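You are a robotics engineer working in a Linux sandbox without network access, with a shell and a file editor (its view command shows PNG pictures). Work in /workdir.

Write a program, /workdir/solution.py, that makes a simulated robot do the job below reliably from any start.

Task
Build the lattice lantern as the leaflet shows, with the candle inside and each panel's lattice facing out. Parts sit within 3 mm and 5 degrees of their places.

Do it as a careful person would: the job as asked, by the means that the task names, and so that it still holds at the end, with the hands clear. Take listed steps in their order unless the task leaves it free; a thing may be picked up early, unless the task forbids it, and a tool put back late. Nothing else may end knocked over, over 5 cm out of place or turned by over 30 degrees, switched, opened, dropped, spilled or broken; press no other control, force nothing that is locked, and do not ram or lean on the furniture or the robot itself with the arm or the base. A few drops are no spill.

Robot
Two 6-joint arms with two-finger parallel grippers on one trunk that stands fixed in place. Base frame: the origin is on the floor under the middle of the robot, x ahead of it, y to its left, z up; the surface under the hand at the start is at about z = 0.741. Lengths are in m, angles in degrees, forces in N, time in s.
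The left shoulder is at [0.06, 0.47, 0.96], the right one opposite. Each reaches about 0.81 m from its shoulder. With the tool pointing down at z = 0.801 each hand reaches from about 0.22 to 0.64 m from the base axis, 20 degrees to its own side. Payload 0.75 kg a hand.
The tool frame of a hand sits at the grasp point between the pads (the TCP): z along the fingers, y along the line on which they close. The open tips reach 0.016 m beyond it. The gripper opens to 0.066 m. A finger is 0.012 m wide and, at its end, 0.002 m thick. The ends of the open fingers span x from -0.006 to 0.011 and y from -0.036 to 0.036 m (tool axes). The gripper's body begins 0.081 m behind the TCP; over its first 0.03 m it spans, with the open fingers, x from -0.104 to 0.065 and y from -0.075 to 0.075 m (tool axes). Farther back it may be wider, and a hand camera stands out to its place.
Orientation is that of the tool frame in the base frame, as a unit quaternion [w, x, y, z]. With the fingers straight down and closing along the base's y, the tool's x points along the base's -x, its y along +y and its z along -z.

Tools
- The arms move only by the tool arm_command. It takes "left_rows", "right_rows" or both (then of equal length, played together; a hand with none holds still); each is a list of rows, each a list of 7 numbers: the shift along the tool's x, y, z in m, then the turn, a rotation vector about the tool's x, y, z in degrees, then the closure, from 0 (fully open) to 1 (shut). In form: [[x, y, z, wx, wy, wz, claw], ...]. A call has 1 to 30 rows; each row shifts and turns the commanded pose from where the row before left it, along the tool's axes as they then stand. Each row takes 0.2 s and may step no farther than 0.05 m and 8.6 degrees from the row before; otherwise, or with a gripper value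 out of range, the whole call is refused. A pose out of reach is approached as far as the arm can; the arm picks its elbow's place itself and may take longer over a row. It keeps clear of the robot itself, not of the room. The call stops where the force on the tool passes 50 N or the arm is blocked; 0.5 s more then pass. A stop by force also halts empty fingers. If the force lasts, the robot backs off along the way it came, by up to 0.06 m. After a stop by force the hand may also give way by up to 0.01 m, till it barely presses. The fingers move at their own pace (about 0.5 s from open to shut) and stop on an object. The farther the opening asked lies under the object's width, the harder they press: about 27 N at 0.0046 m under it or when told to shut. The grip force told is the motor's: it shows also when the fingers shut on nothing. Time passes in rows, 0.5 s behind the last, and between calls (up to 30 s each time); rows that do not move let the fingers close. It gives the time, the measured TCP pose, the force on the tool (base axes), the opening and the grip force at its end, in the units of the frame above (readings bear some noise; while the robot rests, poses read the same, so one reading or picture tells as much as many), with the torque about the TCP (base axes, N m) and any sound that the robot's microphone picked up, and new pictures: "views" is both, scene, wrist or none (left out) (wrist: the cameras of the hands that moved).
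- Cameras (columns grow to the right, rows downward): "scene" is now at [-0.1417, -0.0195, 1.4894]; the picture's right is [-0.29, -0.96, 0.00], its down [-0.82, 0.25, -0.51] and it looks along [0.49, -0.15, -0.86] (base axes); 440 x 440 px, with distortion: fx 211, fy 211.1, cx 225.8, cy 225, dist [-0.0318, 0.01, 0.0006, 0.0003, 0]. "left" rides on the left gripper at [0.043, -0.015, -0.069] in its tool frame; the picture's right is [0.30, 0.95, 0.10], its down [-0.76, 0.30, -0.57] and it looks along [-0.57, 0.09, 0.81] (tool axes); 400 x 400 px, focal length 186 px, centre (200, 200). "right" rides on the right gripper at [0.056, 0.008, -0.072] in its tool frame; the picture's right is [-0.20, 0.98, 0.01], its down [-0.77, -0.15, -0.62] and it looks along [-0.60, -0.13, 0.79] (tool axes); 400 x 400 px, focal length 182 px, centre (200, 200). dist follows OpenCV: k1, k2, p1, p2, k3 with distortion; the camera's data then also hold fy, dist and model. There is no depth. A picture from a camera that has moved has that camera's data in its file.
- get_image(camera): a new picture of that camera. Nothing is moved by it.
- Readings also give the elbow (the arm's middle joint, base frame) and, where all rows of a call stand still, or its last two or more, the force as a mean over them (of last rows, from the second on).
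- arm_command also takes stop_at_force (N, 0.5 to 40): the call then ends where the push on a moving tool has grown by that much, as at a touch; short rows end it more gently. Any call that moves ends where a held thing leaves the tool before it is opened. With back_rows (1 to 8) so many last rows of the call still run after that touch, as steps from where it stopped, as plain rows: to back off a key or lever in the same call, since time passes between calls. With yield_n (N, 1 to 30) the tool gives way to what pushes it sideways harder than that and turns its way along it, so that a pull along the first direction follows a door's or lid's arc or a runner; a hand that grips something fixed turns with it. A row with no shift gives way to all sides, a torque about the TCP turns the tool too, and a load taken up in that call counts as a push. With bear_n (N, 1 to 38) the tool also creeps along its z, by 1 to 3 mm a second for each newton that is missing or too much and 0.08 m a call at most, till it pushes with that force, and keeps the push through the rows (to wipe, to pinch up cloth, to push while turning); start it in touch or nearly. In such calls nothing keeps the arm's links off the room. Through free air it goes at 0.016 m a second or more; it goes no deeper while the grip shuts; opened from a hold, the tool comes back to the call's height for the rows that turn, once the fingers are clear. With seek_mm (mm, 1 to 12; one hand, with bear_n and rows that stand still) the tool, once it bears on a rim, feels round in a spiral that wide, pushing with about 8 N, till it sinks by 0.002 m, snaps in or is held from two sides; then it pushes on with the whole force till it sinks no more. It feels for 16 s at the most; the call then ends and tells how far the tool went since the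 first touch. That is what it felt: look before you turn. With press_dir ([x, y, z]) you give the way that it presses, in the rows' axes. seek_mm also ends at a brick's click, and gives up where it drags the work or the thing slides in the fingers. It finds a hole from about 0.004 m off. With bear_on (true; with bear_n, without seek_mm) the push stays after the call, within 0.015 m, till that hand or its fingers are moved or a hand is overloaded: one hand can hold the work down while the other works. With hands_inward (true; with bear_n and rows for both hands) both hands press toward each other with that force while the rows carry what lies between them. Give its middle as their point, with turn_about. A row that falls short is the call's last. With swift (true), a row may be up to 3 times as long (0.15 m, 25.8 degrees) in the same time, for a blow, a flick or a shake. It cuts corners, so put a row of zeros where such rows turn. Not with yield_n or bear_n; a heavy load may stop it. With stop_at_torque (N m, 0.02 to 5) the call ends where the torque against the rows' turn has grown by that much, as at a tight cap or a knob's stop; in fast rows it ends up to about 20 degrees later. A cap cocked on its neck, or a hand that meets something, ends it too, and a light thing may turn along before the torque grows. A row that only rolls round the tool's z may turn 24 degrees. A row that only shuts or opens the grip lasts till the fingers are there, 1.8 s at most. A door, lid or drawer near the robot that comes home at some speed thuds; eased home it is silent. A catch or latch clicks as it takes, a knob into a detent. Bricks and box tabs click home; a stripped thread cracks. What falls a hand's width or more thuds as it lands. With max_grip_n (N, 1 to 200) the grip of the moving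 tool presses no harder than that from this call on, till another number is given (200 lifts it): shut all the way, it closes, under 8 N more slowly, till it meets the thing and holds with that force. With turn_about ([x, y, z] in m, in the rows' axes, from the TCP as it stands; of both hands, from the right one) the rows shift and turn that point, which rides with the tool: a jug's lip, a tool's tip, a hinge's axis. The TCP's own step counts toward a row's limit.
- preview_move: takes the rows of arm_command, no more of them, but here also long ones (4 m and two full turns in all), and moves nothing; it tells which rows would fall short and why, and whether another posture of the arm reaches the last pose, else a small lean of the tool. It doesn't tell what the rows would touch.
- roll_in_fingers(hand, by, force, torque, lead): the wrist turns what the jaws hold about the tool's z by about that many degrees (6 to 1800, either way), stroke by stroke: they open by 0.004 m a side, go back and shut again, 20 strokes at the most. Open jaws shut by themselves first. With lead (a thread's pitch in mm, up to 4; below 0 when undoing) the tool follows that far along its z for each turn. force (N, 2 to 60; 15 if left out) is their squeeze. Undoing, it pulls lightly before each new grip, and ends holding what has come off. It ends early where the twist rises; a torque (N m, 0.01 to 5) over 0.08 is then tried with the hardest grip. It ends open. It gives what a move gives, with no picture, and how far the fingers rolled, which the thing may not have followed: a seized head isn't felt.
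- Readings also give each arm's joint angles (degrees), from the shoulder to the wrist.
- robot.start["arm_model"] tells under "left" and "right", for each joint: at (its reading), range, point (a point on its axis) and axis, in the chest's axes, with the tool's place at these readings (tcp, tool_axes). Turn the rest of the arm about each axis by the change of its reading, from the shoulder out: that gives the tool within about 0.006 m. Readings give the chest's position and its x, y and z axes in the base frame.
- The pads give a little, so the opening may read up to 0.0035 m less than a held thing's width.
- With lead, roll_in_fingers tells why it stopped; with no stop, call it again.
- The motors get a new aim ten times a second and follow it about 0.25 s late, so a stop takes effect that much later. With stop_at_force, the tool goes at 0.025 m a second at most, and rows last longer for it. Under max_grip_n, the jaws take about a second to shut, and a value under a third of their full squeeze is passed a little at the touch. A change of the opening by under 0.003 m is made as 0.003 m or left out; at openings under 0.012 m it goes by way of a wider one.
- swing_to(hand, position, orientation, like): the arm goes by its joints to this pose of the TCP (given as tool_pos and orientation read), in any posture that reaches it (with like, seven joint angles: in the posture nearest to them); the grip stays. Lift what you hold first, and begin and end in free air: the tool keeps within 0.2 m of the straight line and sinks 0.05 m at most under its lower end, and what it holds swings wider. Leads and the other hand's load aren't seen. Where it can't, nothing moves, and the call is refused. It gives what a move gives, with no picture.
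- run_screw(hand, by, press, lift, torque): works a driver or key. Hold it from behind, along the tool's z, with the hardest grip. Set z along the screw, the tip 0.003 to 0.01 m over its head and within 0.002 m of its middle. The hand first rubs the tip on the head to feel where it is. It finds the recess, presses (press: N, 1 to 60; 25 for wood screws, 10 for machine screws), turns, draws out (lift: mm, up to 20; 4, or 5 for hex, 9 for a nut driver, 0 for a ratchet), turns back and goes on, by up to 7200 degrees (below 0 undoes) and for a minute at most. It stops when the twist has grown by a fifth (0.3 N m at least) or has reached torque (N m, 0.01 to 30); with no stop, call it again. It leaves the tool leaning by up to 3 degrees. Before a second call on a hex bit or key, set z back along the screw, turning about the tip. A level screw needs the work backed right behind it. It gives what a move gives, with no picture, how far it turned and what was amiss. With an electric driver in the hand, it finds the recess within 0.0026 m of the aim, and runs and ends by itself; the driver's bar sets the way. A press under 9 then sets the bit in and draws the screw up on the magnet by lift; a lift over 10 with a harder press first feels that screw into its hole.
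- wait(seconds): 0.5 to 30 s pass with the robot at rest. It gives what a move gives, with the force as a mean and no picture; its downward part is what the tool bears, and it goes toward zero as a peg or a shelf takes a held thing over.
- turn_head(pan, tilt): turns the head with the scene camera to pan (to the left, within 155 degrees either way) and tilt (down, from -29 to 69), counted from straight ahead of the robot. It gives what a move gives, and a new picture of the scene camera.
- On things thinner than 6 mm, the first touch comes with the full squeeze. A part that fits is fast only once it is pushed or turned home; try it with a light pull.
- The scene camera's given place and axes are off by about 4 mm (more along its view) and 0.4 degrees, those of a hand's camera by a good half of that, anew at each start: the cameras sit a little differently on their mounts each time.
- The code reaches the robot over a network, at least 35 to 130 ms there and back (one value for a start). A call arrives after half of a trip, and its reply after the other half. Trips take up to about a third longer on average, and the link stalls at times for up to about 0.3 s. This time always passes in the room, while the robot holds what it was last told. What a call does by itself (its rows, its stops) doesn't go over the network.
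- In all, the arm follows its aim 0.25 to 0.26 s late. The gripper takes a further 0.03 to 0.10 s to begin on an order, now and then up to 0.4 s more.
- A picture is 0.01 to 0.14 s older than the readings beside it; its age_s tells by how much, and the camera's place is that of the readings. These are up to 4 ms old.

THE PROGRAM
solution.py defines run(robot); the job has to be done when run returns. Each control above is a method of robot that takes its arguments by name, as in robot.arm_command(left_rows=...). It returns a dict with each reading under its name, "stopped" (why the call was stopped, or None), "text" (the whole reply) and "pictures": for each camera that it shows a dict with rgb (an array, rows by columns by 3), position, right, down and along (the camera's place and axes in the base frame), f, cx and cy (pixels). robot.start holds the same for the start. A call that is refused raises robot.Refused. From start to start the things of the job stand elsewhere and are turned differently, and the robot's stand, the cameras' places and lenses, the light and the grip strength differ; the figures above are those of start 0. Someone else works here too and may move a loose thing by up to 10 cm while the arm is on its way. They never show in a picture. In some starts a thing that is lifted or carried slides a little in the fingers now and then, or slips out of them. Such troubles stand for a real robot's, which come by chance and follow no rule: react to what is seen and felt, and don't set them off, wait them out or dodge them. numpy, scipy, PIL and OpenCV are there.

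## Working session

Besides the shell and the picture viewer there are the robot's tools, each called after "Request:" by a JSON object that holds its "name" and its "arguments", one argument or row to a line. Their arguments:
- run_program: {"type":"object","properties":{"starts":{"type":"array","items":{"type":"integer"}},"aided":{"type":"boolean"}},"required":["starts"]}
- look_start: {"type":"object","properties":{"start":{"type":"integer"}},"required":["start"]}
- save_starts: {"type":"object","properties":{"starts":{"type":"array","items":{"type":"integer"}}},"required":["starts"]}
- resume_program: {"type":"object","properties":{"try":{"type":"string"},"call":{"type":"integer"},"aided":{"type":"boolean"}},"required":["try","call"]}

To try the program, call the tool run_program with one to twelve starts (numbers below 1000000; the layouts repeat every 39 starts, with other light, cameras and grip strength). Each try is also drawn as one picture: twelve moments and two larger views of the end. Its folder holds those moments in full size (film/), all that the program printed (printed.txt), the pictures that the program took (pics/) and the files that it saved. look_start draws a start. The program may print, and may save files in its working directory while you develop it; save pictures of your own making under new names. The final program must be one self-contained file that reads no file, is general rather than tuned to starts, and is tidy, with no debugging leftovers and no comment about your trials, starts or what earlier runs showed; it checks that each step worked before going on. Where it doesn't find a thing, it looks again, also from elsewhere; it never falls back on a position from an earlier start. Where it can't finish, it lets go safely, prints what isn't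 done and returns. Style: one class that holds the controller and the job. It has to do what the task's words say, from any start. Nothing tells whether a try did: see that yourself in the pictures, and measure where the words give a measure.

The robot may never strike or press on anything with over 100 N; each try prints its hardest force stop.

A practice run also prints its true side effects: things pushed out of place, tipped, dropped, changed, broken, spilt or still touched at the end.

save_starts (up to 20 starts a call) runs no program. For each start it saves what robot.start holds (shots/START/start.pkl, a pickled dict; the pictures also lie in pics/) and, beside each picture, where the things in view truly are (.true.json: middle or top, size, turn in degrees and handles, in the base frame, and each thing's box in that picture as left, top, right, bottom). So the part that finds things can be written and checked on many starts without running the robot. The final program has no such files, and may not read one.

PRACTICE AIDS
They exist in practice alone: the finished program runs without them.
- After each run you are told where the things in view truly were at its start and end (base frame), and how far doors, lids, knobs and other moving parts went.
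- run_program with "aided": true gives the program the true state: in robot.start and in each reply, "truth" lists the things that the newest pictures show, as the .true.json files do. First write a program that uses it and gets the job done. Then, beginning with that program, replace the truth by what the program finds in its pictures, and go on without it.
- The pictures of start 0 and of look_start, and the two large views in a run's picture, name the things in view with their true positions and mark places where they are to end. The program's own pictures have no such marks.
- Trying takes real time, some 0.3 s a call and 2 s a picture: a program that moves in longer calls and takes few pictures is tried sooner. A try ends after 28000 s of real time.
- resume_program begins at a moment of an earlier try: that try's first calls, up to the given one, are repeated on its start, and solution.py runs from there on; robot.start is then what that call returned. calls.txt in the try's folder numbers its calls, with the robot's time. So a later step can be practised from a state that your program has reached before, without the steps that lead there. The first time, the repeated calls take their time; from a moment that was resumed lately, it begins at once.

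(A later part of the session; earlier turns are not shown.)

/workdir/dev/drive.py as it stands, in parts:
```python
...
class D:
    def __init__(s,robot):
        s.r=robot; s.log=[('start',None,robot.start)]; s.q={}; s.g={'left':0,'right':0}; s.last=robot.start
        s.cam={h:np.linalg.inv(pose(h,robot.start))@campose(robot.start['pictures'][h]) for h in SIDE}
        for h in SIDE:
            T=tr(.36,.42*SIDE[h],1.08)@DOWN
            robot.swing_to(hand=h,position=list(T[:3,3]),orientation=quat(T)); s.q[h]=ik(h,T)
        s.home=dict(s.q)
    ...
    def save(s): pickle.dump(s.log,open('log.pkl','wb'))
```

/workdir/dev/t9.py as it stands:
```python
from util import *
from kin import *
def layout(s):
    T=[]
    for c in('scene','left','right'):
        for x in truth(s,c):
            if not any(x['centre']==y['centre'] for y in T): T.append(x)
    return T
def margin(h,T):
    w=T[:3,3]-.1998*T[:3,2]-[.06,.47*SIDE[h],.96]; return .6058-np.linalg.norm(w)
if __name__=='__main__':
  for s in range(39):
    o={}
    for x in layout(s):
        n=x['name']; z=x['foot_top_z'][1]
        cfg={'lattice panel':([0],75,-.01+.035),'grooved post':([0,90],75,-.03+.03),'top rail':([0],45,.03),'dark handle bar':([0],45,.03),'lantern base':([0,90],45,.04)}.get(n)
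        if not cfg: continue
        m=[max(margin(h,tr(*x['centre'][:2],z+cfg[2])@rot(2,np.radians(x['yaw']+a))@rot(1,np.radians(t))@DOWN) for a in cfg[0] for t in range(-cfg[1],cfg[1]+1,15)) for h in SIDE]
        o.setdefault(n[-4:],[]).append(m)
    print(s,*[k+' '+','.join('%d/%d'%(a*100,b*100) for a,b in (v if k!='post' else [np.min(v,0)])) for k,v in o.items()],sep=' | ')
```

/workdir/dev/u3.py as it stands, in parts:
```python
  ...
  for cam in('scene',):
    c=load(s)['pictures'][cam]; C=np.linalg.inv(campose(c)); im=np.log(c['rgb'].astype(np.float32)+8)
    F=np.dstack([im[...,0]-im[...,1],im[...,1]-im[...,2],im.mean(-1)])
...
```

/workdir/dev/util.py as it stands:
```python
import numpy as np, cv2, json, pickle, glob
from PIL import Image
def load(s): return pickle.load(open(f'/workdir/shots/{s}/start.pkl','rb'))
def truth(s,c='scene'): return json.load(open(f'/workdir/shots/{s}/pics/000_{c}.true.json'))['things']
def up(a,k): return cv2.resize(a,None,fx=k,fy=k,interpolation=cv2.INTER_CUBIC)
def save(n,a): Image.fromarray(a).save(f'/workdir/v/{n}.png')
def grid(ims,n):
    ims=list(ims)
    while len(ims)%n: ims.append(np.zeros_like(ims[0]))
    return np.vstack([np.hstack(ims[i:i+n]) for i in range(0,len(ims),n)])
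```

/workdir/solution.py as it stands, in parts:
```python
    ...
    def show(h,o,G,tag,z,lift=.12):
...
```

```bash
mkdir -p /workdir/src; cd /workdir/src; cat > a_head.py <<'E'
"""Builds the lattice lantern with two soft arms.

The parts are found in the scene picture and then tracked by their edges in the hands' pictures.
One Kalman filter holds the parts' poses, their scale, the table's height and the calibration of
both arms, so every picture also tells where the fingers truly are. Each part is picked, passed to
the other hand where the reach asks for it, measured in the fingers, fitted and checked.
"""
import itertools
from types import SimpleNamespace as Record

import cv2
import numpy as np
from scipy.spatial import cKDTree
from scipy.spatial.transform import Rotation

MM, DEG = 0.001, np.pi / 180
X, Y, Z = range(3)


# ---------------------------------------------------------------------------- poses

def shift(x=0.0, y=0.0, z=0.0):
    """Pose, or array of poses, that only shifts."""
    offset = np.stack(np.broadcast_arrays(x, y, z), -1)
    pose = np.tile(np.eye(4), offset.shape[:-1] + (1, 1))
    pose[..., :3, 3] = offset
    return pose


def turn(axis, angle):
    """Pose, or array of poses, that only turns about one axis."""
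    pose = shift(np.zeros(np.shape(angle)))
    i, j = (axis + 1) % 3, (axis + 2) % 3
    pose[..., i, i] = pose[..., j, j] = np.cos(angle)
    pose[..., j, i] = np.sin(angle)
    pose[..., i, j] = -np.sin(angle)
    return pose


def twist(step):
    """Pose from six numbers: a shift and a rotation vector."""
    pose = shift(step[..., 0], step[..., 1], step[..., 2])
    pose[..., :3, :3] = Rotation.from_rotvec(step[..., 3:6]).as_matrix()
    return pose


def inverse(pose):
    return np.linalg.inv(pose)


def between(start, end):
    """Shift and rotation vector that lead from one pose to another, in the first one's axes."""
    step = inverse(start) @ end
    return np.concatenate([step[..., :3, 3], Rotation.from_matrix(step[..., :3, :3]).as_rotvec()], -1)


def apply(pose, points):
    return points @ np.swapaxes(pose[..., :3, :3], -1, -2) + pose[..., None, :3, 3]


def adjoint(pose):
    """Matrix that takes a small twist from a pose's own axes to the outer ones."""
    matrix = np.kron(np.eye(2), pose[:3, :3])
    matrix[:3, 3:] = np.cross(pose[:3, 3], pose[:3, :3].T).T
    return matrix


def length(vectors):
    return np.linalg.norm(vectors, axis=-1)


def combinations(*values):
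    """All combinations of the given values, as one flat array for each."""
    return [grid.ravel() for grid in np.meshgrid(*values, indexing="ij")]


def spread(millimetres, degrees):
    """Standard deviations of a twist."""
    return np.r_[np.broadcast_to(millimetres, 3) * MM, np.broadcast_to(degrees, 3) * DEG]


def thinned(items, most):
    return items[::len(items) // most + 1]


# ---------------------------------------------------------------------------- boxes

def box(width, depth, bottom, top, x=0.0, y=0.0):
    """Lowest and highest corner of a box that is given in millimetres."""
    return np.array([[x - width / 2, y - depth / 2, bottom], [x + width / 2, y + depth / 2, top]]) * MM


def box_points(bounds, pitch):
    """Points on the faces of a box, its corners among them."""
    lines = [np.linspace(low, high, int((high - low) / pitch) + 2) for low, high in bounds.T]
    points = np.column_stack(combinations(*lines))
    return points[((points == bounds[0]) | (points == bounds[1])).any(1)]


def box_distance(points, bounds):
    """Distance of points from a box, below zero inside it."""
    outside = np.maximum(bounds[0] - points, points - bounds[1])
    return length(np.maximum(outside, 0)) + np.minimum(outside.max(-1), 0)


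def hidden(points, eyes, pose, boxes):
    """Tells for each point whether the boxes at this pose block its line of sight."""
    def blocked(starts, rays, bounds):
        near = (bounds[:, 0] + 0.1 * MM - starts[:, None]) / rays[:, None]
        far = (bounds[:, 1] - 0.1 * MM - starts[:, None]) / rays[:, None]
        return (np.minimum(near, far).max(-1).clip(0) < np.maximum(near, far).min(-1).clip(None, 1)).any(1)

    starts = apply(inverse(pose), points)
    rays = (eyes - points) @ pose[:3, :3] + 1e-12
    hit = blocked(starts, rays, np.array([[boxes[:, 0].min(0), boxes[:, 1].max(0)]]))
    if hit.any():
        hit[hit] = blocked(starts[hit], rays[hit], boxes)
    return hit


# ---------------------------------------------------------------------------- the robot

SIDE = {"left": 1, "right": -1}
AXES = (Z, Y, Y, X, Y, X)
UPPER_ARM, ELBOW_OFFSET, FOREARM, HAND = 0.3, 0.05955, 0.3, 0.1998
LOWEST = np.array([-170, -98, 23, -168, 14, -171]) * DEG
HIGHEST = np.array([170, 67, 170, 168, 122, 171]) * DEG
SAG = np.array([0, -1.4, -0.45, 0, -0.05, 0]) * DEG           # command less reading, mid-way
FRICTION = np.array([0.16, 1.1, 0.4, 0.17, 0.17, 0.15]) * DEG  # half a joint's dead band
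DOWN = np.diag([-1.0, 1, -1, 1])
PINCH = shift(2.5 * MM, 0, 12 * MM)                            # where the fingertips close, from the TCP
FULL_OPENING = 0.066
TRUNK = box(470, 1300, 0, 900, x=-75)
FINGER = np.array([[-81, -20, 25, 7, 28], [-58, -24, 24, 7, 28], [-45, -28, 31, 6, 28],
                   [-30, -22, 22, 4.5, 24], [16, -3, 8.5, 0, 2]]) * MM  # z, then the spans of x and y
HAND_BOXES = [box(50, 154, -97, -72), box(60, 70, -220, -97, x=-12), box(80, 60, -140, -95, x=-80),
              box(42, 54, -92, -68, x=46)]                     # the last one is the hand's camera


def links(joints):
    """Frames of the six joints and of the tool, from the shoulder."""
    offsets = (shift(), shift(), shift(ELBOW_OFFSET, 0, UPPER_ARM) @ turn(Y, -90 * DEG),
               shift(), shift(FOREARM), shift())
    frames = [shift()]
    for index, offset in enumerate(offsets):
        frames.append(frames[-1] @ offset @ turn(AXES[index], joints[..., index]))
    return frames[1:] + [frames[-1] @ shift(HAND) @ turn(Y, 90 * DEG)]


def solve_links(tool):
    """Joint angles, elbow up, for tool poses from the shoulder; too far a pose stretches the arm."""
    wrist = tool[..., :3, 3] - HAND * tool[..., :3, 2]
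    upper, bend = np.hypot(UPPER_ARM, ELBOW_OFFSET), np.arctan2(ELBOW_OFFSET, UPPER_ARM)
    span = length(wrist)
    at_shoulder = np.arccos(np.clip((upper ** 2 + span ** 2 - FOREARM ** 2) / (2 * upper * span), -1, 1))
    elbow = np.arccos(np.clip((span ** 2 - upper ** 2 - FOREARM ** 2) / (2 * upper * FOREARM), -1, 1)) + bend
    pan = np.arctan2(wrist[..., Y], wrist[..., X])
    lift = np.arctan2(length(wrist[..., :2]), wrist[..., Z]) - at_shoulder - bend
    rest = turn(Y, 90 * DEG - lift - elbow) @ turn(Z, -pan) @ tool @ turn(Y, -90 * DEG)
    return np.stack([pan, lift, elbow, np.arctan2(rest[..., 1, 0], -rest[..., 2, 0]),
                     np.arccos(np.clip(rest[..., 0, 0], -1, 1)),
                     np.arctan2(rest[..., 0, 1], rest[..., 0, 2])], -1)


def joint_twists(frames):
    return np.column_stack([adjoint(frame)[:, 3 + axis] for frame, axis in zip(frames, AXES)])


def strain(joints):
    """Cost of a posture: it grows toward the joints' limits and is infinite past them."""
    room = np.minimum(joints - LOWEST, HIGHEST - joints)
    ease = np.array([10, 10, 35, 15, 15, 10]) * DEG
    return np.where((room > 0).all(-1), 2 * ((1 - room / ease).clip(0) ** 2).sum(-1), np.inf)


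def finger_slices(opening):
    """Flat boxes across both fingers, from the root to the tip."""
    slices = []
    for z in np.array([-72, -58, -45, -32, -21, -11, -3, 4, 10, 16]) * MM:
        x0, x1, y0, y1 = (np.interp(z, FINGER[:, 0], column) for column in FINGER.T[1:])
        slices.append([[x0, opening / 2 + y0, z], [x1, opening / 2 + y1, z]])
    return np.array([slices, np.sort(np.multiply(slices, [1, -1, 1]), 1)])


def hand_boxes(opening):
    """The hand as boxes that can block a view."""
    slices = finger_slices(opening)
    low = np.minimum(slices[:, 1:, 0], slices[:, :-1, 0]) - 1.5 * MM
    high = np.maximum(slices[:, 1:, 1], slices[:, :-1, 1]) + 1.5 * MM
    return np.concatenate([np.stack([low, high], 2).reshape(-1, 2, 3), HAND_BOXES])


def hand_balls(opening):
    """The hand as balls that must keep clear of things: their centres and radii."""
    fingers = np.unique(np.vstack([box_points(bounds, 0.028)
                                   for bounds in finger_slices(opening).reshape(-1, 2, 3)]), axis=0)
    body = np.vstack([box_points(bounds + [[0.011], [-0.011]], 0.04) for bounds in HAND_BOXES])
    return np.vstack([fingers, body]), np.r_[np.zeros(len(fingers)), np.full(len(body), 0.02)]


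# ---------------------------------------------------------------------------- the parts

def carve(solids, cuts=(), rings=()):
    """Shape of boxes less cuts, with round edges added.

    Its edges are rows, 2 mm apart, of: place, direction, the normals of both faces, edge number.
    """
    solids, cuts, unit = np.array(solids), np.reshape(cuts, (-1, 2, 3)), np.eye(3)
    grid = [np.unique(np.concatenate([solids, cuts])[:, :, axis].round(6)) for axis in range(3)]
    cells = np.stack(np.meshgrid(*[(line[1:] + line[:-1]) / 2 for line in grid], indexing="ij"), -1)
    full = np.zeros(cells.shape[:3], bool)
    for index, bounds in enumerate([*solids, *cuts]):
        full[box_distance(cells, bounds) < 0] = index < len(solids)
    edges = []
    for a, b, c in ((X, Y, Z), (Y, Z, X), (Z, X, Y)):
        padded = np.pad(full.transpose(a, b, c), ((0, 0), (1, 1), (1, 1)))
        for j, k, u, v in itertools.product(range(len(grid[b])), range(len(grid[c])), (0, 1), (0, 1)):
            convex = (padded[:, j:j + 2, k:k + 2].sum((1, 2)) == 1) & padded[:, j + u, k + v]
            for low, high in grid[a][np.flatnonzero(np.diff(np.r_[0, convex, 0]))].reshape(-1, 2):
                edges.append([np.r_[unit[a] * along + unit[b] * grid[b][j] + unit[c] * grid[c][k],
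                                    unit[a], unit[b] * (1 - 2 * u), unit[c] * (1 - 2 * v)]
                              for along in np.arange(low + 1.5 * MM, high - MM, 2 * MM)])
    boxes, left = [], full.copy()
    for low in np.argwhere(full):
        if left[tuple(low)]:
            high = low + 1
            for axis in (Z, Y, X):
                for end in range(high[axis] + 1, full.shape[axis] + 1):
                    if full[tuple(map(slice, low, np.where(unit[axis], end, high)))].all():
                        high[axis] = end
            left[tuple(map(slice, low, high))] = False
            boxes.append([[line[i] for line, i in zip(grid, corner)] for corner in (low, high)])
    return shape(edges + list(rings), boxes, solids)


def ring(radius, height, outward, upward):
    """A level round edge, as four arcs."""
    arcs = np.linspace(0, 2 * np.pi, 60, endpoint=False).reshape(4, -1)
    return [[np.r_[radius * MM * c, radius * MM * s, height * MM, -s, c, 0, outward * c, outward * s, 0, 0, 0, upward]
             for c, s in zip(np.cos(arc), np.sin(arc))] for arc in arcs]


def shape(edges, boxes, hulls):
    """A shape has edges to track, boxes that block the view and hulls to keep clear of."""
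    rows = [np.r_[row, number] for number, edge in enumerate(edges) for row in edge]
    return Record(edges=np.array(rows), boxes=np.array(boxes), hulls=np.array(hulls))


PITCH = 52                                                     # from the lantern's middle to its posts, mm
QUARTERS = turn(Z, np.arange(4) * 90 * DEG)
CORNERS = ((-1, -1), (1, -1), (1, 1), (-1, 1))
RACK_SLOTS = (-84, -28, 28, 84)
POST = [box(20, 20, 12, 122), box(10, 10, 0, 134)]
GROOVES = [box(5, 7, 12, 122, x=7.5), box(7, 5, 12, 122, y=7.5),
           box(5, 7, 12, 122, x=-7.5), box(7, 5, 12, 122, y=-7.5)]
SHAPES = {
    "base": carve([box(148, 148, 0, 22)], [box(10.6, 10.6, 9, 22, PITCH * x, PITCH * y) for x, y in CORNERS],
                  ring(20.4, 22, -1, 1)),
    "holder": carve([box(120, 120, 0, 28)]),
    "rack": carve([box(110, 220, 0, 28)], [box(110, 6.8, 10, 28, y=y) for y in RACK_SLOTS]),
    "candle": shape(ring(19, 20, 1, 1) + ring(19, 0, 1, -1),
                    [box(34, 16, 0, 20), box(26, 26, 0, 20), box(16, 34, 0, 20), box(7, 7, 20, 38)],
                    [box(36, 36, 0, 20), box(8, 8, 20, 38)]),
    "post": carve(POST, GROOVES[:2]),
    "unread post": carve(POST, GROOVES),
    "panel": carve([box(93, 6, 0, 109)]),
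    "rail": carve([box(156, 20, 0, 14)],
                  [box(10.6, 10.6, 0, 14, x=PITCH), box(10.6, 10.6, 0, 14, x=-PITCH), box(12.8, 20, 9, 14)]),
    "handle": carve([box(168, 12, 0, 22)], [box(20.8, 12, 0, 5, x=PITCH), box(20.8, 12, 0, 5, x=-PITCH)]),
}
# How much redder and how much brighter than the table each kind looks, as logarithms.
COLOURS = {"base": (0.63, -0.1), "holder": (0.42, 0.1), "rack": (0.36, 0.2), "candle": (0.23, 0.75),
           "post": (0.6, -0.7), "panel": (0.3, 0.2), "rail": (0.6, -0.1), "handle": (0.42, -0.8)}


# ---------------------------------------------------------------------------- pictures

def develop(shot):
    """A picture without lens distortion, with its colours and a map of its edges' directions."""
    rgb, focal, centre = shot["rgb"].astype(np.float32), shot["f"], np.array([shot["cx"], shot["cy"]]) - 0.5
    if "dist" in shot:
        lens = np.array([[focal, 0, centre[0]], [0, shot["fy"], centre[1]], [0, 0, 1]])
        focal, centre = 2 * focal, 2 * centre
        plain = np.array([[focal, 0, centre[0]], [0, focal, centre[1]], [0, 0, 1]])
        size = (2 * rgb.shape[1], 2 * rgb.shape[0])
        maps = cv2.initUndistortRectifyMap(lens, np.array(shot["dist"]), None, plain, size, cv2.CV_32FC1)
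        rgb = cv2.remap(rgb, *maps, cv2.INTER_CUBIC).clip(0)
    red, green, blue = np.moveaxis(np.log(cv2.GaussianBlur(rgb, (0, 0), 0.8) + 8), -1, 0)
    colour = np.dstack([red - green, (red + green + blue) / 3, green - blue])
    weighted = colour * np.float32([1, 0.6, 0.7])
    across, down = cv2.Sobel(weighted, -1, 1, 0), cv2.Sobel(weighted, -1, 0, 1)
    xx, yy, xy = (across ** 2).sum(-1), (down ** 2).sum(-1), (across * down).sum(-1)
    edges = cv2.GaussianBlur(np.dstack([xx - yy, 2 * xy]) / (xx + yy + 0.06)[..., None], (0, 0), 0.7)
    return Record(rgb=rgb, focal=focal, centre=centre, colour=colour, edges=edges)


def camera_pose(shot):
    pose = shift(*shot["position"])
    pose[:3, :3] = Rotation.from_matrix(np.column_stack([shot["right"], shot["down"], shot["along"]])).as_matrix()
    return pose


def project(picture, points):
    return points[..., :2] / points[..., 2:].clip(0.005) * picture.focal + picture.centre


def lookup(image, pixels, method=cv2.INTER_LINEAR):
    """Values of an image at a two-dimensional array of pixels."""
    return cv2.remap(image, pixels.astype(np.float32), None, method)


def in_frame(picture, pixels):
    return ((pixels > 6) & (pixels < np.array(picture.rgb.shape[1::-1]) - 7)).all(-1)


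def trace(picture, poses, edges):
    """Pixels of edge points at poses in the camera's frame, and a millimetre along each edge."""
    pixels = project(picture, apply(poses, edges[:, :3]))
    return pixels, project(picture, apply(poses, edges[:, :3] + edges[:, 3:6] * MM)) - pixels + 1e-9


def edge_match(picture, poses, edges):
    """How well the picture's edges follow the given ones at each pose, from -1 to 1."""
    pixels, along = trace(picture, poses, edges)
    found, u, v = lookup(picture.edges, pixels), along[..., 0], along[..., 1]
    return ((found[..., 0] * (u * u - v * v) + found[..., 1] * 2 * u * v) / (u * u + v * v)).mean(-1)


def edge_peaks(picture, pixels, normals):
    """Offsets along the normals, and strengths, of the picture's edges near the pixels."""
    steps = np.arange(-4, 4.1, 0.5)
    lines = pixels[:, None] + steps[:, None] * normals[:, None]
    aside = normals[:, None, ::-1] * [1, -1]
    profile = sum(lookup(picture.rgb, lines + side * aside, cv2.INTER_CUBIC) for side in (-1, 0, 1)) / 3
    slope = profile[:, 2:] - profile[:, :-2]
    power = np.sqrt(slope.mean(-1) ** 2 + 6 * slope.var(-1))
    before, here, after = power[:, :-2], power[:, 1:-1], power[:, 2:]
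    offsets = steps[2:-2] + (0.25 * (before - after) / np.minimum(before - 2 * here + after, -1e-6)).clip(-1, 1)
    return offsets, np.where((here > before) & (here >= after) & (here > 4), here / (here + 12), 0)
E
cat > b_see.py <<'E'


class LanternBuilder:
    """Controls both arms and builds the lantern."""

    def __init__(self, robot):
        self.robot = robot
        self.random = np.random.default_rng(0)
        self.table, self.scale = 0.741, 1.0
        self.covariance = np.diag([0.008, 0.05]) ** 2
        self.parts = []
        self.arms = [self.new_arm(name) for name in SIDE]
        self.head = Record(name="scene", mount=camera_pose(robot.start["pictures"]["scene"]))
        self.room = None
        self.read(robot.start)

    # ------------------------------------------------------------------------ the estimate

    def new_states(self, deviations):
        """Adds unknowns to the filter and returns their indices."""
        first = len(self.covariance)
        self.covariance = np.pad(self.covariance, (0, len(deviations)))
        states = np.arange(first, len(self.covariance))
        self.doubt(states, deviations)
        return states

    def doubt(self, states, deviations, afresh=False):
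        """Adds uncertainty to some unknowns, or sets it afresh."""
        if afresh:
            self.covariance[states] = 0
            self.covariance[:, states] = 0
        self.covariance[states, states] += deviations ** 2

    def new_arm(self, name):
        start, shoulder = self.robot.start, shift(0.06, 0.47 * SIDE[name], 0.96)
        return Record(
            name=name, shoulder=shoulder, joints=None, aim=None, slack=np.zeros(6), closure=0.0,
            opening=FULL_OPENING, part=None, viewpoints=[],
            stand=shoulder, stand_states=self.new_states(spread(4, (0.5, 0.5, 0))),
            offsets=np.zeros(6), offset_states=self.new_states(np.array([1, 1, 1, 2.5, 2, 2]) * DEG),
            mount=inverse(self.told_tool(name, start)) @ camera_pose(start["pictures"][name]),
            mount_states=self.new_states(spread((1.5, 1.5, 4), 0.45)),
            jitter=np.zeros(6), jitter_states=self.new_states(np.zeros(6)))

    def new_part(self, kind, parent=None, local=None, deviations=np.zeros(6)):
        """A part's local pose counts from the hand that holds it, its parent, or else the table."""
        name = f"{kind} {len(self.all_of(kind)) + 1}"
        part = Record(name=name, kind=kind, parent=parent, arm=None, local=local, fitted=False,
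                      states=self.new_states(deviations), sightings=0, misses=0, facing=np.zeros(2))
        self.parts.append(part)
        return part

    def all_of(self, kind):
        return [part for part in self.parts if part.kind == kind]

    def family(self, part):
        return [part] + [child for child in self.parts if child.parent is part]

    def located(self):
        return [part for part in self.parts if (part.parent or part).local is not None]

    def other(self, arm):
        return self.arms[arm is self.arms[0]]

    def tool(self, arm, joints=None):
        """True pose of the tool at the present joint readings, or at the given ones."""
        return arm.stand @ links((arm.joints if joints is None else joints) + arm.offsets)[-1]

    def solve(self, arm, tools):
        """Joint readings at which the tool truly has these poses."""
        return solve_links(inverse(arm.stand) @ tools) - arm.offsets

    def eye(self, camera):
        if camera is self.head:
            return camera.mount
        return self.tool(camera) @ camera.mount @ twist(camera.jitter)

    def pose(self, part):
        if part.arm:
            return self.tool(part.arm) @ part.local
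        return (self.pose(part.parent) if part.parent else shift(z=self.table)) @ part.local

    def is_read(self, part):
        """Tells whether it is known which way the part's grooves or lattice face."""
        return all(part.facing[axis] >= 1 for axis in {"post": (X, Y), "panel": (Y,)}.get(part.kind, ()))

    def shape(self, part):
        return SHAPES["unread post" if part.kind == "post" and not self.is_read(part) else part.kind]

    def hulls(self, part):
        return SHAPES[part.kind].hulls * self.scale

    def middle(self, part):
        return apply(self.pose(part), self.hulls(part)[0]).mean(0)

    def tool_motion(self, arm):
        """How the tool moves in the room with each unknown."""
        motion = np.zeros((6, len(self.covariance)))
        motion[:, arm.stand_states] = adjoint(arm.stand)
        motion[:, arm.offset_states] = joint_twists(arm.stand @ links(arm.joints + arm.offsets))
        return motion

    def part_motion(self, part):
        """How a part moves in the room with each unknown."""
        pose = self.pose(part)
        if part.arm:
            motion = self.tool_motion(part.arm)
        elif part.parent:
            motion = self.part_motion(part.parent)
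            motion[:3, 1] += (pose - self.pose(part.parent))[:3, 3]
        else:
            motion = np.zeros((6, len(self.covariance)))
            motion[Z, 0] = 1
        motion[:, part.states] = adjoint(pose)
        return motion

    def seen_motion(self, part, arm):
        """How a part moves and grows before a hand's camera with each unknown, in the part's axes."""
        motion = self.tool_motion(arm)
        motion[:, arm.mount_states] = motion[:, arm.jitter_states] = adjoint(self.eye(arm))
        motion = adjoint(inverse(self.pose(part))) @ (self.part_motion(part) - motion)
        return np.vstack([motion, np.arange(len(self.covariance)) == 1])

    def correct(self, change):
        """Applies a step of the filter to all that it estimates."""
        self.table += change[0]
        self.scale *= 1 + change[1]
        for arm in self.arms:
            arm.stand = arm.stand @ twist(change[arm.stand_states])
            arm.offsets = arm.offsets + change[arm.offset_states]
            arm.mount = arm.mount @ twist(change[arm.mount_states])
            arm.jitter = arm.jitter + change[arm.jitter_states]
        for part in self.located():
            part.local = part.local @ twist(change[part.states])
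            if part.parent:
                part.local[:3, 3] *= 1 + change[1]

    # ------------------------------------------------------------------------ tracking

    def screens(self, camera):
        """Poses and boxes of all that can block a camera's view."""
        hands = [(self.tool(arm), hand_boxes(arm.opening)[:-1 if arm is camera else None]) for arm in self.arms]
        return hands + [(self.pose(part), self.shape(part).boxes * self.scale) for part in self.located()]

    def in_view(self, picture, points, screens):
        """Tells which points of the room the picture shows."""
        eye = self.eye(picture.camera)
        shown = in_frame(picture, project(picture, apply(inverse(eye), points)))
        for pose, boxes in screens:
            if shown.any():
                shown[shown] = ~hidden(points[shown], eye[:3, 3], pose, boxes)
        return shown

    def edges_of(self, part, frame):
        """A part's edges at their true size, with its pose in the wanted axes given as frame."""
        edges = self.shape(part).edges.copy()
        edges[:, :12] = (edges[:, :12].reshape(-1, 3) @ frame[:3, :3].T).reshape(-1, 12)
        edges[:, :3] = edges[:, :3] * self.scale + frame[:3, 3]
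        return edges

    def visible_edges(self, picture, members, screens, offset=np.eye(4)):
        """Edge points, some pixels apart, that the picture should show, in the first member's axes."""
        pose = self.pose(members[0])
        edges = np.vstack([self.edges_of(member, inverse(pose) @ self.pose(member)) for member in members])
        view = inverse(self.eye(picture.camera)) @ pose @ offset
        sight = inverse(view)[:3, 3] - edges[:, :3]
        pixels, along = trace(picture, view, edges)
        facing = np.maximum((sight * edges[:, 6:9]).sum(1), (sight * edges[:, 9:12]).sum(1)) > 0
        spaced = np.diff(np.cumsum(length(along).clip(0, 1.5)) // 1.5, prepend=0) > 0
        edges = edges[facing & spaced & (length(along) > 0.15) & in_frame(picture, pixels)]
        return edges[self.in_view(picture, apply(pose, edges[:, :3]), screens)]

    def align(self, picture, view, edges, prior):
        """Searches the prior's range for the twist and growth that lay the edges on the picture's."""
        values, vectors = np.linalg.eigh(prior)
        basis, edges = (vectors * np.sqrt(values.clip(0))).T, thinned(edges, 160)

        def poses(draws):
            steps = draws @ basis
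            moved = twist(steps)
            moved[:, :3, :3] *= 1 + steps[:, 6, None, None]
            return view @ moved

        reach = length(trace(picture, poses(np.eye(7)), edges)[0] - trace(picture, view, edges)[0]).mean(1)
        if length(reach) < 0.8:
            return np.zeros(7)
        best = np.zeros((1, 7))
        count = int(np.clip(40 * length(reach) ** 2, 150, 5000))
        for width in 1.3 * 0.6 ** np.arange(3 + int(2 * np.log(length(reach) + 1))):
            draws = np.vstack([best, np.resize(best, (count, 7)) + self.random.normal(0, width, (count, 7))])
            scores = edge_match(picture, poses(draws), edges) - 0.003 * (draws ** 2).sum(1)
            best, count = draws[np.argsort(-scores)[:count // 30]], max(150, count // 2)
        return best[0] @ basis

    def fit_edges(self, picture, view, edges, prior, step):
        """Refines a twist on the picture's edges; gives its information and the share of edges found."""
        view = view @ twist(step) @ np.diag([1 + step[6]] * 3 + [1])
        pixels, along = trace(picture, view, edges)
        normals = along[:, ::-1] * [-1, 1] / length(along)[:, None]
        offsets, strengths = edge_peaks(picture, pixels, normals)
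        points, numbers = apply(view, edges[:, :3]), edges[:, 12].astype(int)
        slope = np.c_[normals, -(normals * points[:, :2]).sum(1) / points[:, 2]] * picture.focal / points[:, 2:]
        slope = slope @ view[:3, :3]
        jacobian = np.c_[slope, np.cross(edges[:, :3], slope), (slope * edges[:, :3]).sum(1)]
        offsets = offsets + (jacobian @ step)[:, None]
        first, second = cKDTree(pixels).query_pairs(3.0, output_type="ndarray").T
        twins = (numbers[first] != numbers[second]) & (abs((normals[first] * normals[second]).sum(1)) > 0.9)
        bias = np.full(len(edges), 0.15)
        bias[np.r_[first[twins], second[twins]]] = 0.6
        variance = 0.3 ** 2 + np.bincount(numbers)[numbers] * bias ** 2
        rows = np.arange(len(edges))
        for width in (1.6, 1.3, 1.0, 0.8, 0.7, 0.7):
            errors = offsets - (jacobian @ step)[:, None]
            votes = strengths * np.exp(-0.5 * (errors / width) ** 2)
            nearest = votes.argmax(1)
            weighted = jacobian.T * votes[rows, nearest] / variance
            information, pull = weighted @ jacobian, weighted @ offsets[rows, nearest]
            force = np.linalg.solve(np.eye(7) + information @ prior, pull)
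            step = prior @ force
        return Record(information=information, pull=pull, surprise=force @ step,
                      support=np.average((votes[rows, nearest] / 0.4).clip(0, 1), weights=1 / bias))

    def track(self, picture, part, screens):
        """Measures one part in a hand's picture and updates the estimate."""
        edges = self.visible_edges(picture, [part], screens)
        if len(edges) < 15:
            return
        view = inverse(self.eye(picture.camera)) @ self.pose(part)
        motion = self.seen_motion(part, picture.camera)
        prior = motion @ self.covariance @ motion.T
        family = self.family(part)
        step = self.align(picture, view, self.visible_edges(picture, family, screens) if family[1:] else edges, prior)
        edges = edges[in_frame(picture, trace(picture, view @ twist(step), edges)[0])]
        if len(edges) < 15:
            return
        fit = self.fit_edges(picture, view, edges, prior, step)
        if fit.support < 0.45 or fit.surprise > 40:
            part.misses += len(edges) > 25
            return
        gain = self.covariance @ motion.T @ np.linalg.inv(np.eye(7) + fit.information @ prior)
        self.covariance -= gain @ fit.information @ motion @ self.covariance
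        self.covariance = (self.covariance + self.covariance.T) / 2
        self.correct(gain @ fit.pull)
        part.sightings, part.misses = part.sightings + 1, 0
        if part.kind in ("post", "panel") and not part.fitted:
            self.read_faces(picture, part)

    def read_faces(self, picture, part):
        """Weighs which faces are patterned (groove, lattice) and which plain, and turns the model to suit."""
        pass

    def observe(self, arm, shot):
        """Updates the estimate from a picture of this hand's camera."""
        picture = develop(shot)
        picture.camera = arm
        arm.jitter = np.zeros(6)
        self.doubt(arm.jitter_states, spread(0.2, 0.05), afresh=True)
        self.doubt(arm.stand_states, spread(0.05, 0))
        screens = self.screens(arm)
        roots = [part for part in self.located() if not part.parent]
        roots.sort(key=lambda root: -len(self.visible_edges(picture, [root], screens[:2])))
        for root in roots:
            for part in self.family(root):
                self.track(picture, part, self.screens(arm))
        return picture

    # ------------------------------------------------------------------------ searching

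    def table_map(self, picture, image, height=0.0):
        """An image's values over the grid of the table top."""
        points = np.dstack([*np.meshgrid(GRID_X, GRID_Y, indexing="ij"), np.full(GRID, self.table + height)])
        return lookup(image, project(picture, apply(inverse(self.eye(picture.camera)), points)))

    def segment(self, picture):
        """Colours against the table's, how much each pixel looks like the table, and where known parts show."""
        shown = self.table_map(picture, picture.colour)[20:80, 50:-60].reshape(-1, 3)
        shown = shown[shown[:, 1] > 4]
        if len(shown) < 100:
            shown = picture.colour.reshape(-1, 3)
        colour = picture.colour - np.median(shown[shown[:, 0] <= np.percentile(shown[:, 0], 40)], 0)
        bare = np.exp(-0.5 * (colour[..., 0] ** 2 + colour[..., 2] ** 2) / 0.07 ** 2)
        known, view = np.zeros(bare.shape, np.uint8), inverse(self.eye(picture.camera))
        for part in self.located():
            for bounds in self.hulls(part):
                corners = project(picture, apply(view @ self.pose(part), box_points(bounds, 1)))
                cv2.fillConvexPoly(known, cv2.convexHull(corners.round().astype(np.int32)), 1)
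        return colour, bare, cv2.dilate(known, np.ones((5, 5))).astype(np.float32)

    def detect(self, picture, part, rests=(np.eye(4),)):
        """Searches a whole picture for a part and what it carries; gives the best score and local pose."""
        colour, bare, known = self.segment(picture)
        ground = np.maximum(bare, 0.7 * known)
        view = inverse(self.eye(picture.camera)) @ shift(z=self.table)
        members = [(member, member.local if member.parent else np.eye(4)) for member in self.family(part)]
        likeness = {kind: (1 - known) * np.exp(-0.5 * (((colour[..., :2] - np.float32(COLOURS[kind]))
                                                         / np.float32([0.16, 0.5])) ** 2).sum(-1)) * (1 - bare)
                    for kind in {member.kind for member, _ in members}}
        cores = [(likeness[member.kind],
                  apply(frame, self.random.uniform(*self.hulls(member)[0], (8 if member.parent else 40, 3))))
                 for member, frame in members]
        edges = np.vstack([self.edges_of(member, frame) for member, frame in members])
        best = (0, None)
        for rest in rests:
            corners = apply(rest, box_points(self.hulls(part)[0], 1))
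            low, high = corners.min(0), corners.max(0)
            rim = box_points(np.array([low - 0.012, high + 0.012]), 0.02)
            rim = rim[rim[:, Z] == np.unique(rim[:, Z])[1]]
            rim = apply(inverse(rest), rim)
            upper = thinned(edges[np.minimum(edges[:, 6:9] @ rest[Z, :3], edges[:, 9:12] @ rest[Z, :3]) > -0.5], 110)

            def colour_score(places):
                poses = view @ places @ rest
                inside = np.hstack([lookup(image, project(picture, apply(poses, points))) for image, points in cores])
                return inside.mean(1) * lookup(ground, project(picture, apply(poses, rim))).mean(1)

            likely = cv2.blur(self.table_map(picture, (1 - bare) * (1 - known), high[Z] / 2), (3, 3))[::2, ::2]
            rows, columns = np.nonzero(likely[:56] > 0.3)
            spots, yaws = combinations(np.arange(len(rows)), np.arange(0, 360 if members[5:] else 180, 7.5) * DEG)
            if not len(spots):
                continue
            places = shift(GRID_X[2 * rows[spots]], GRID_Y[2 * columns[spots]]) @ turn(Z, yaws)
            scores = np.hstack([colour_score(chunk) for chunk in np.array_split(places, len(places) // 4000 + 1)])
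            for keep, width in ((300, 4), (100, 3), (30, 2), (10, 1)):
                places = np.resize(places[np.argsort(-scores)[:keep]], (10 * keep + 200, 4, 4))
                places = places @ twist(self.random.normal(size=(len(places), 6)) * width * spread((1, 1, 0), (0, 0, 1)))
                scores = colour_score(places) * (0.5 + edge_match(picture, view @ places @ rest, upper))
            if scores.max() > best[0]:
                best = (scores.max(), places[scores.argmax()] @ rest)
        return best

    # ------------------------------------------------------------------------ readings

    @staticmethod
    def told_tool(name, reply):
        pose = shift(*reply[f"{name}_tool_pos"])
        pose[:3, :3] = Rotation.from_quat(np.roll(reply[f"{name}_orientation"], -1)).as_matrix()
        return pose

    def read(self, reply):
        """Takes over a reply's readings; the tool's pose sharpens the rounded joint angles."""
        for arm in self.arms:
            mirror = -SIDE[arm.name]
            joints = np.delete(reply[f"{arm.name}_joint angles"], 2) * [mirror, 1, 1, mirror, 1, mirror] * DEG
            frames = arm.shoulder @ links(joints)
            weights = np.array([8, 8, 8, 1, 1, 1])
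            jacobian = weights[:, None] * joint_twists(inverse(frames[-1]) @ frames)
            error = weights * between(frames[-1], self.told_tool(arm.name, reply))
            arm.joints = joints + np.linalg.solve(jacobian.T @ jacobian + np.eye(6), jacobian.T @ error)
            arm.opening = reply[f"{arm.name}_width"]

    def list_parts(self):
        self.base = self.new_part("base")
        rack, holder = self.new_part("rack"), self.new_part("holder")
        for slot in RACK_SLOTS:
            self.new_part("panel", rack, shift(0, slot * MM, 10 * MM), spread((3, 0.5, 0.3), (1.5, 0.2, 0.4)))
        for x, y in CORNERS:
            self.new_part("post", holder, shift(35 * x * MM, 35 * y * MM, 16 * MM), spread((1.5, 1.5, 0.3), (0.3, 0.3, 10)))
        for kind in ("candle", "rail", "rail", "handle"):
            self.new_part(kind)
E
cat >> a_head.py <<'E'


GRID_X, GRID_Y = np.arange(0.15, 0.85, 0.005), np.arange(-0.7, 0.7, 0.005)
GRID = (len(GRID_X), len(GRID_Y))
E
cat > build.sh <<'E'
cd /workdir/src; cat [a-z]_*.py > /workdir/dev/lantern.py
E
sh build.sh; cd ../dev; cat > u4.py <<'E'
import os; os.environ['OMP_NUM_THREADS']='1'
import sys,time
from util import load,save,grid
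from t9 import layout
from lantern import *
cv2.setNumThreads(1)
NAME={'base':'lantern base','rack':'panel holder','holder':'post holder','candle':'battery candle','rail':'top rail','handle':'dark handle bar','post':'grooved post','panel':'lattice panel'}
SYM={'base':90,'rack':180,'holder':90,'candle':1,'rail':180,'handle':180,'post':90,'panel':180}
def err(b,p,T):
    m=b.middle(p); x=min([x for x in T if x['name']==NAME[p.kind]],key=lambda x:length(m[:2]-x['centre'][:2])); P=b.pose(p); k=SYM[p.kind]
    return (m-x['centre'])*1000,(np.degrees(np.arctan2(P[1,0],P[0,0]))-x['yaw']+k/2)%k-k/2
if __name__=='__main__':
  for s in range(int(sys.argv[1]),39,2):
    st=load(s); b=LanternBuilder(Record(start=st)); b.list_parts(); pic=develop(st['pictures']['scene']); pic.camera=b.head; t=time.time(); out=[]
    for p in b.parts:
        if not p.parent:
            sc,p.local=b.detect(pic,p); e,a=err(b,p,layout(s)); out.append('%s %.2f %2.0f %3.0f%s'%(p.kind[:4],sc,length(e[:2]),a,'!!' if length(e[:2])>25 or abs(a)>8 else '  '))
    print('%2d'%s,*out,'%.1fs'%(time.time()-t))
E
(python u4.py 0 >o0 & python u4.py 1 > o1; wait); cat o0 o1
```

```text
 0 base 0.15 27   3!! rack 0.22 309  69!! hold 0.13 779 -32!! cand 0.36 620   0!! rail 0.11 282 -89!! rail 0.11 58  16!! hand 0.15 276 -25!! 2.8s
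 2 base 0.19 42 -38!! rack 0.24 38  -6!! hold 0.16 741 -18!! cand 0.28 27  -0!! rail 0.19 191 -65!! rail 0.20 291  56!! hand 0.14 338  46!! 2.8s
 4 base 0.24 23 -36!! rack 0.25 50  24!! hold 0.14 692  22!! cand 0.32 469  -0!! rail 0.20  2  -3   rail 0.21 240 -72!! hand 0.16 446  77!! 2.7s
 6 base 0.25 31   1!! rack 0.27 33  17!! hold 0.10 62  24!! cand 0.42 24  -0   rail 0.19 12  -3   rail 0.20 226 -60!! hand 0.17 41 -49!! 2.6s
 8 base 0.27 15   0   rack 0.26 31  20!! hold 0.14 22  12!! cand 0.37 22   0   rail 0.20 226 -44!! rail 0.23  1   0   hand 0.15 810 -71!! 2.5s
10 base 0.21 41 -42!! rack 0.21 20  19!! hold 0.12 780 -14!! cand 0.40 25  -0!! rail 0.17 234   4!! rail 0.14 17   2   hand 0.16 313  20!! 2.6s
12 base 0.18 20 -44!! rack 0.23 69  63!! hold 0.14 26  14!! cand 0.43 14   0   rail 0.16  8  -1   rail 0.16 559 -59!! hand 0.16 90 -89!! 2.7s
 1 base 0.21 31 -23!! rack 0.22 72  66!! hold 0.11 74  19!! cand 0.40  8  -0   rail 0.15 230 -81!! rail 0.16 478 -12!! hand 0.14 90 -13!! 2.8s
 3 base 0.22 24 -39!! rack 0.23 60  -1!! hold 0.11 57  36!! cand 0.48 22   0   rail 0.20 290  44!! rail 0.19 10   2   hand 0.16 312  29!! 2.7s
 5 base 0.23 50  -0!! rack 0.21 20  11!! hold 0.14 24  33!! cand 0.41 35   0!! rail 0.19 184 -87!! rail 0.19 56   4!! hand 0.15 618  22!! 2.5s
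 7 base 0.26 26 -35!! rack 0.26 42  24!! hold 0.10 56 -37!! cand 0.39 12   0   rail 0.19 15  -0   rail 0.19 56   3!! hand 0.16 881  27!! 2.9s
 9 base 0.24 37  -1!! rack 0.22 67 -74!! hold 0.13 52  11!! cand 0.43 24   0   rail 0.17 202  76!! rail 0.15 33   3!! hand 0.15 448  53!! 2.8sTraceback (most recent call last):
  File "/workdir/dev/u4.py", line 17, in <module>
    sc,p.local=b.detect(pic,p); e,a=err(b,p,layout(s)); out.append('%s %.2f %2.0f %3.0f%s'%(p.kind[:4],sc,length(e[:2]),a,'!!' if length(e[:2])>25 or abs(a)>8 else '  '))
                                    ~~~^^^^^^^^^^^^^^^
  File "/workdir/dev/u4.py", line 10, in err
    m=b.middle(p); x=min([x for x in T if x['name']==NAME[p.kind]],key=lambda x:length(m[:2]-x['centre'][:2])); P=b.pose(p); k=SYM[p.kind]
                     ~~~^^^^^^^^^^^^^^^^^^^^^^^^^^^^^^^^^^^^^^^^^^^^^^^^^^^^^^^^^^^^^^^^^^^^^^^^^^^^^^^^^^^^^^
ValueError: min() iterable argument is empty
Traceback (most recent call last):
  File "/workdir/dev/u4.py", line 17, in <module>
    sc,p.local=b.detect(pic,p); e,a=err(b,p,layout(s)); out.append('%s %.2f %2.0f %3.0f%s'%(p.kind[:4],sc,length(e[:2]),a,'!!' if length(e[:2])>25 or abs(a)>8 else '  '))
                                    ~~~^^^^^^^^^^^^^^^
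  File "/workdir/dev/u4.py", line 10, in err
    m=b.middle(p); x=min([x for x in T if x['name']==NAME[p.kind]],key=lambda x:length(m[:2]-x['centre'][:2])); P=b.pose(p); k=SYM[p.kind]
                     ~~~^^^^^^^^^^^^^^^^^^^^^^^^^^^^^^^^^^^^^^^^^^^^^^^^^^^^^^^^^^^^^^^^^^^^^^^^^^^^^^^^^^^^^^
ValueError: min() iterable argument is empty
```

```bash
cd /workdir/dev; cat > u5.py <<'E'
from u4 import *
st=load(8); b=LanternBuilder(Record(start=st)); b.list_parts(); pic=develop(st['pictures']['scene']); pic.camera=b.head
c,bare,known=b.segment(pic); g=lambda a:np.dstack([a.clip(0,1)*255]*3)
ims=[pic.rgb.clip(0,255),g(bare),g(c[...,0]+.2),g(length(pic.edges))]
save('a',grid([i[150:550,150:750].astype(np.uint8) for i in ims],2))
E
python u5.py
```

```text
(no output)
```

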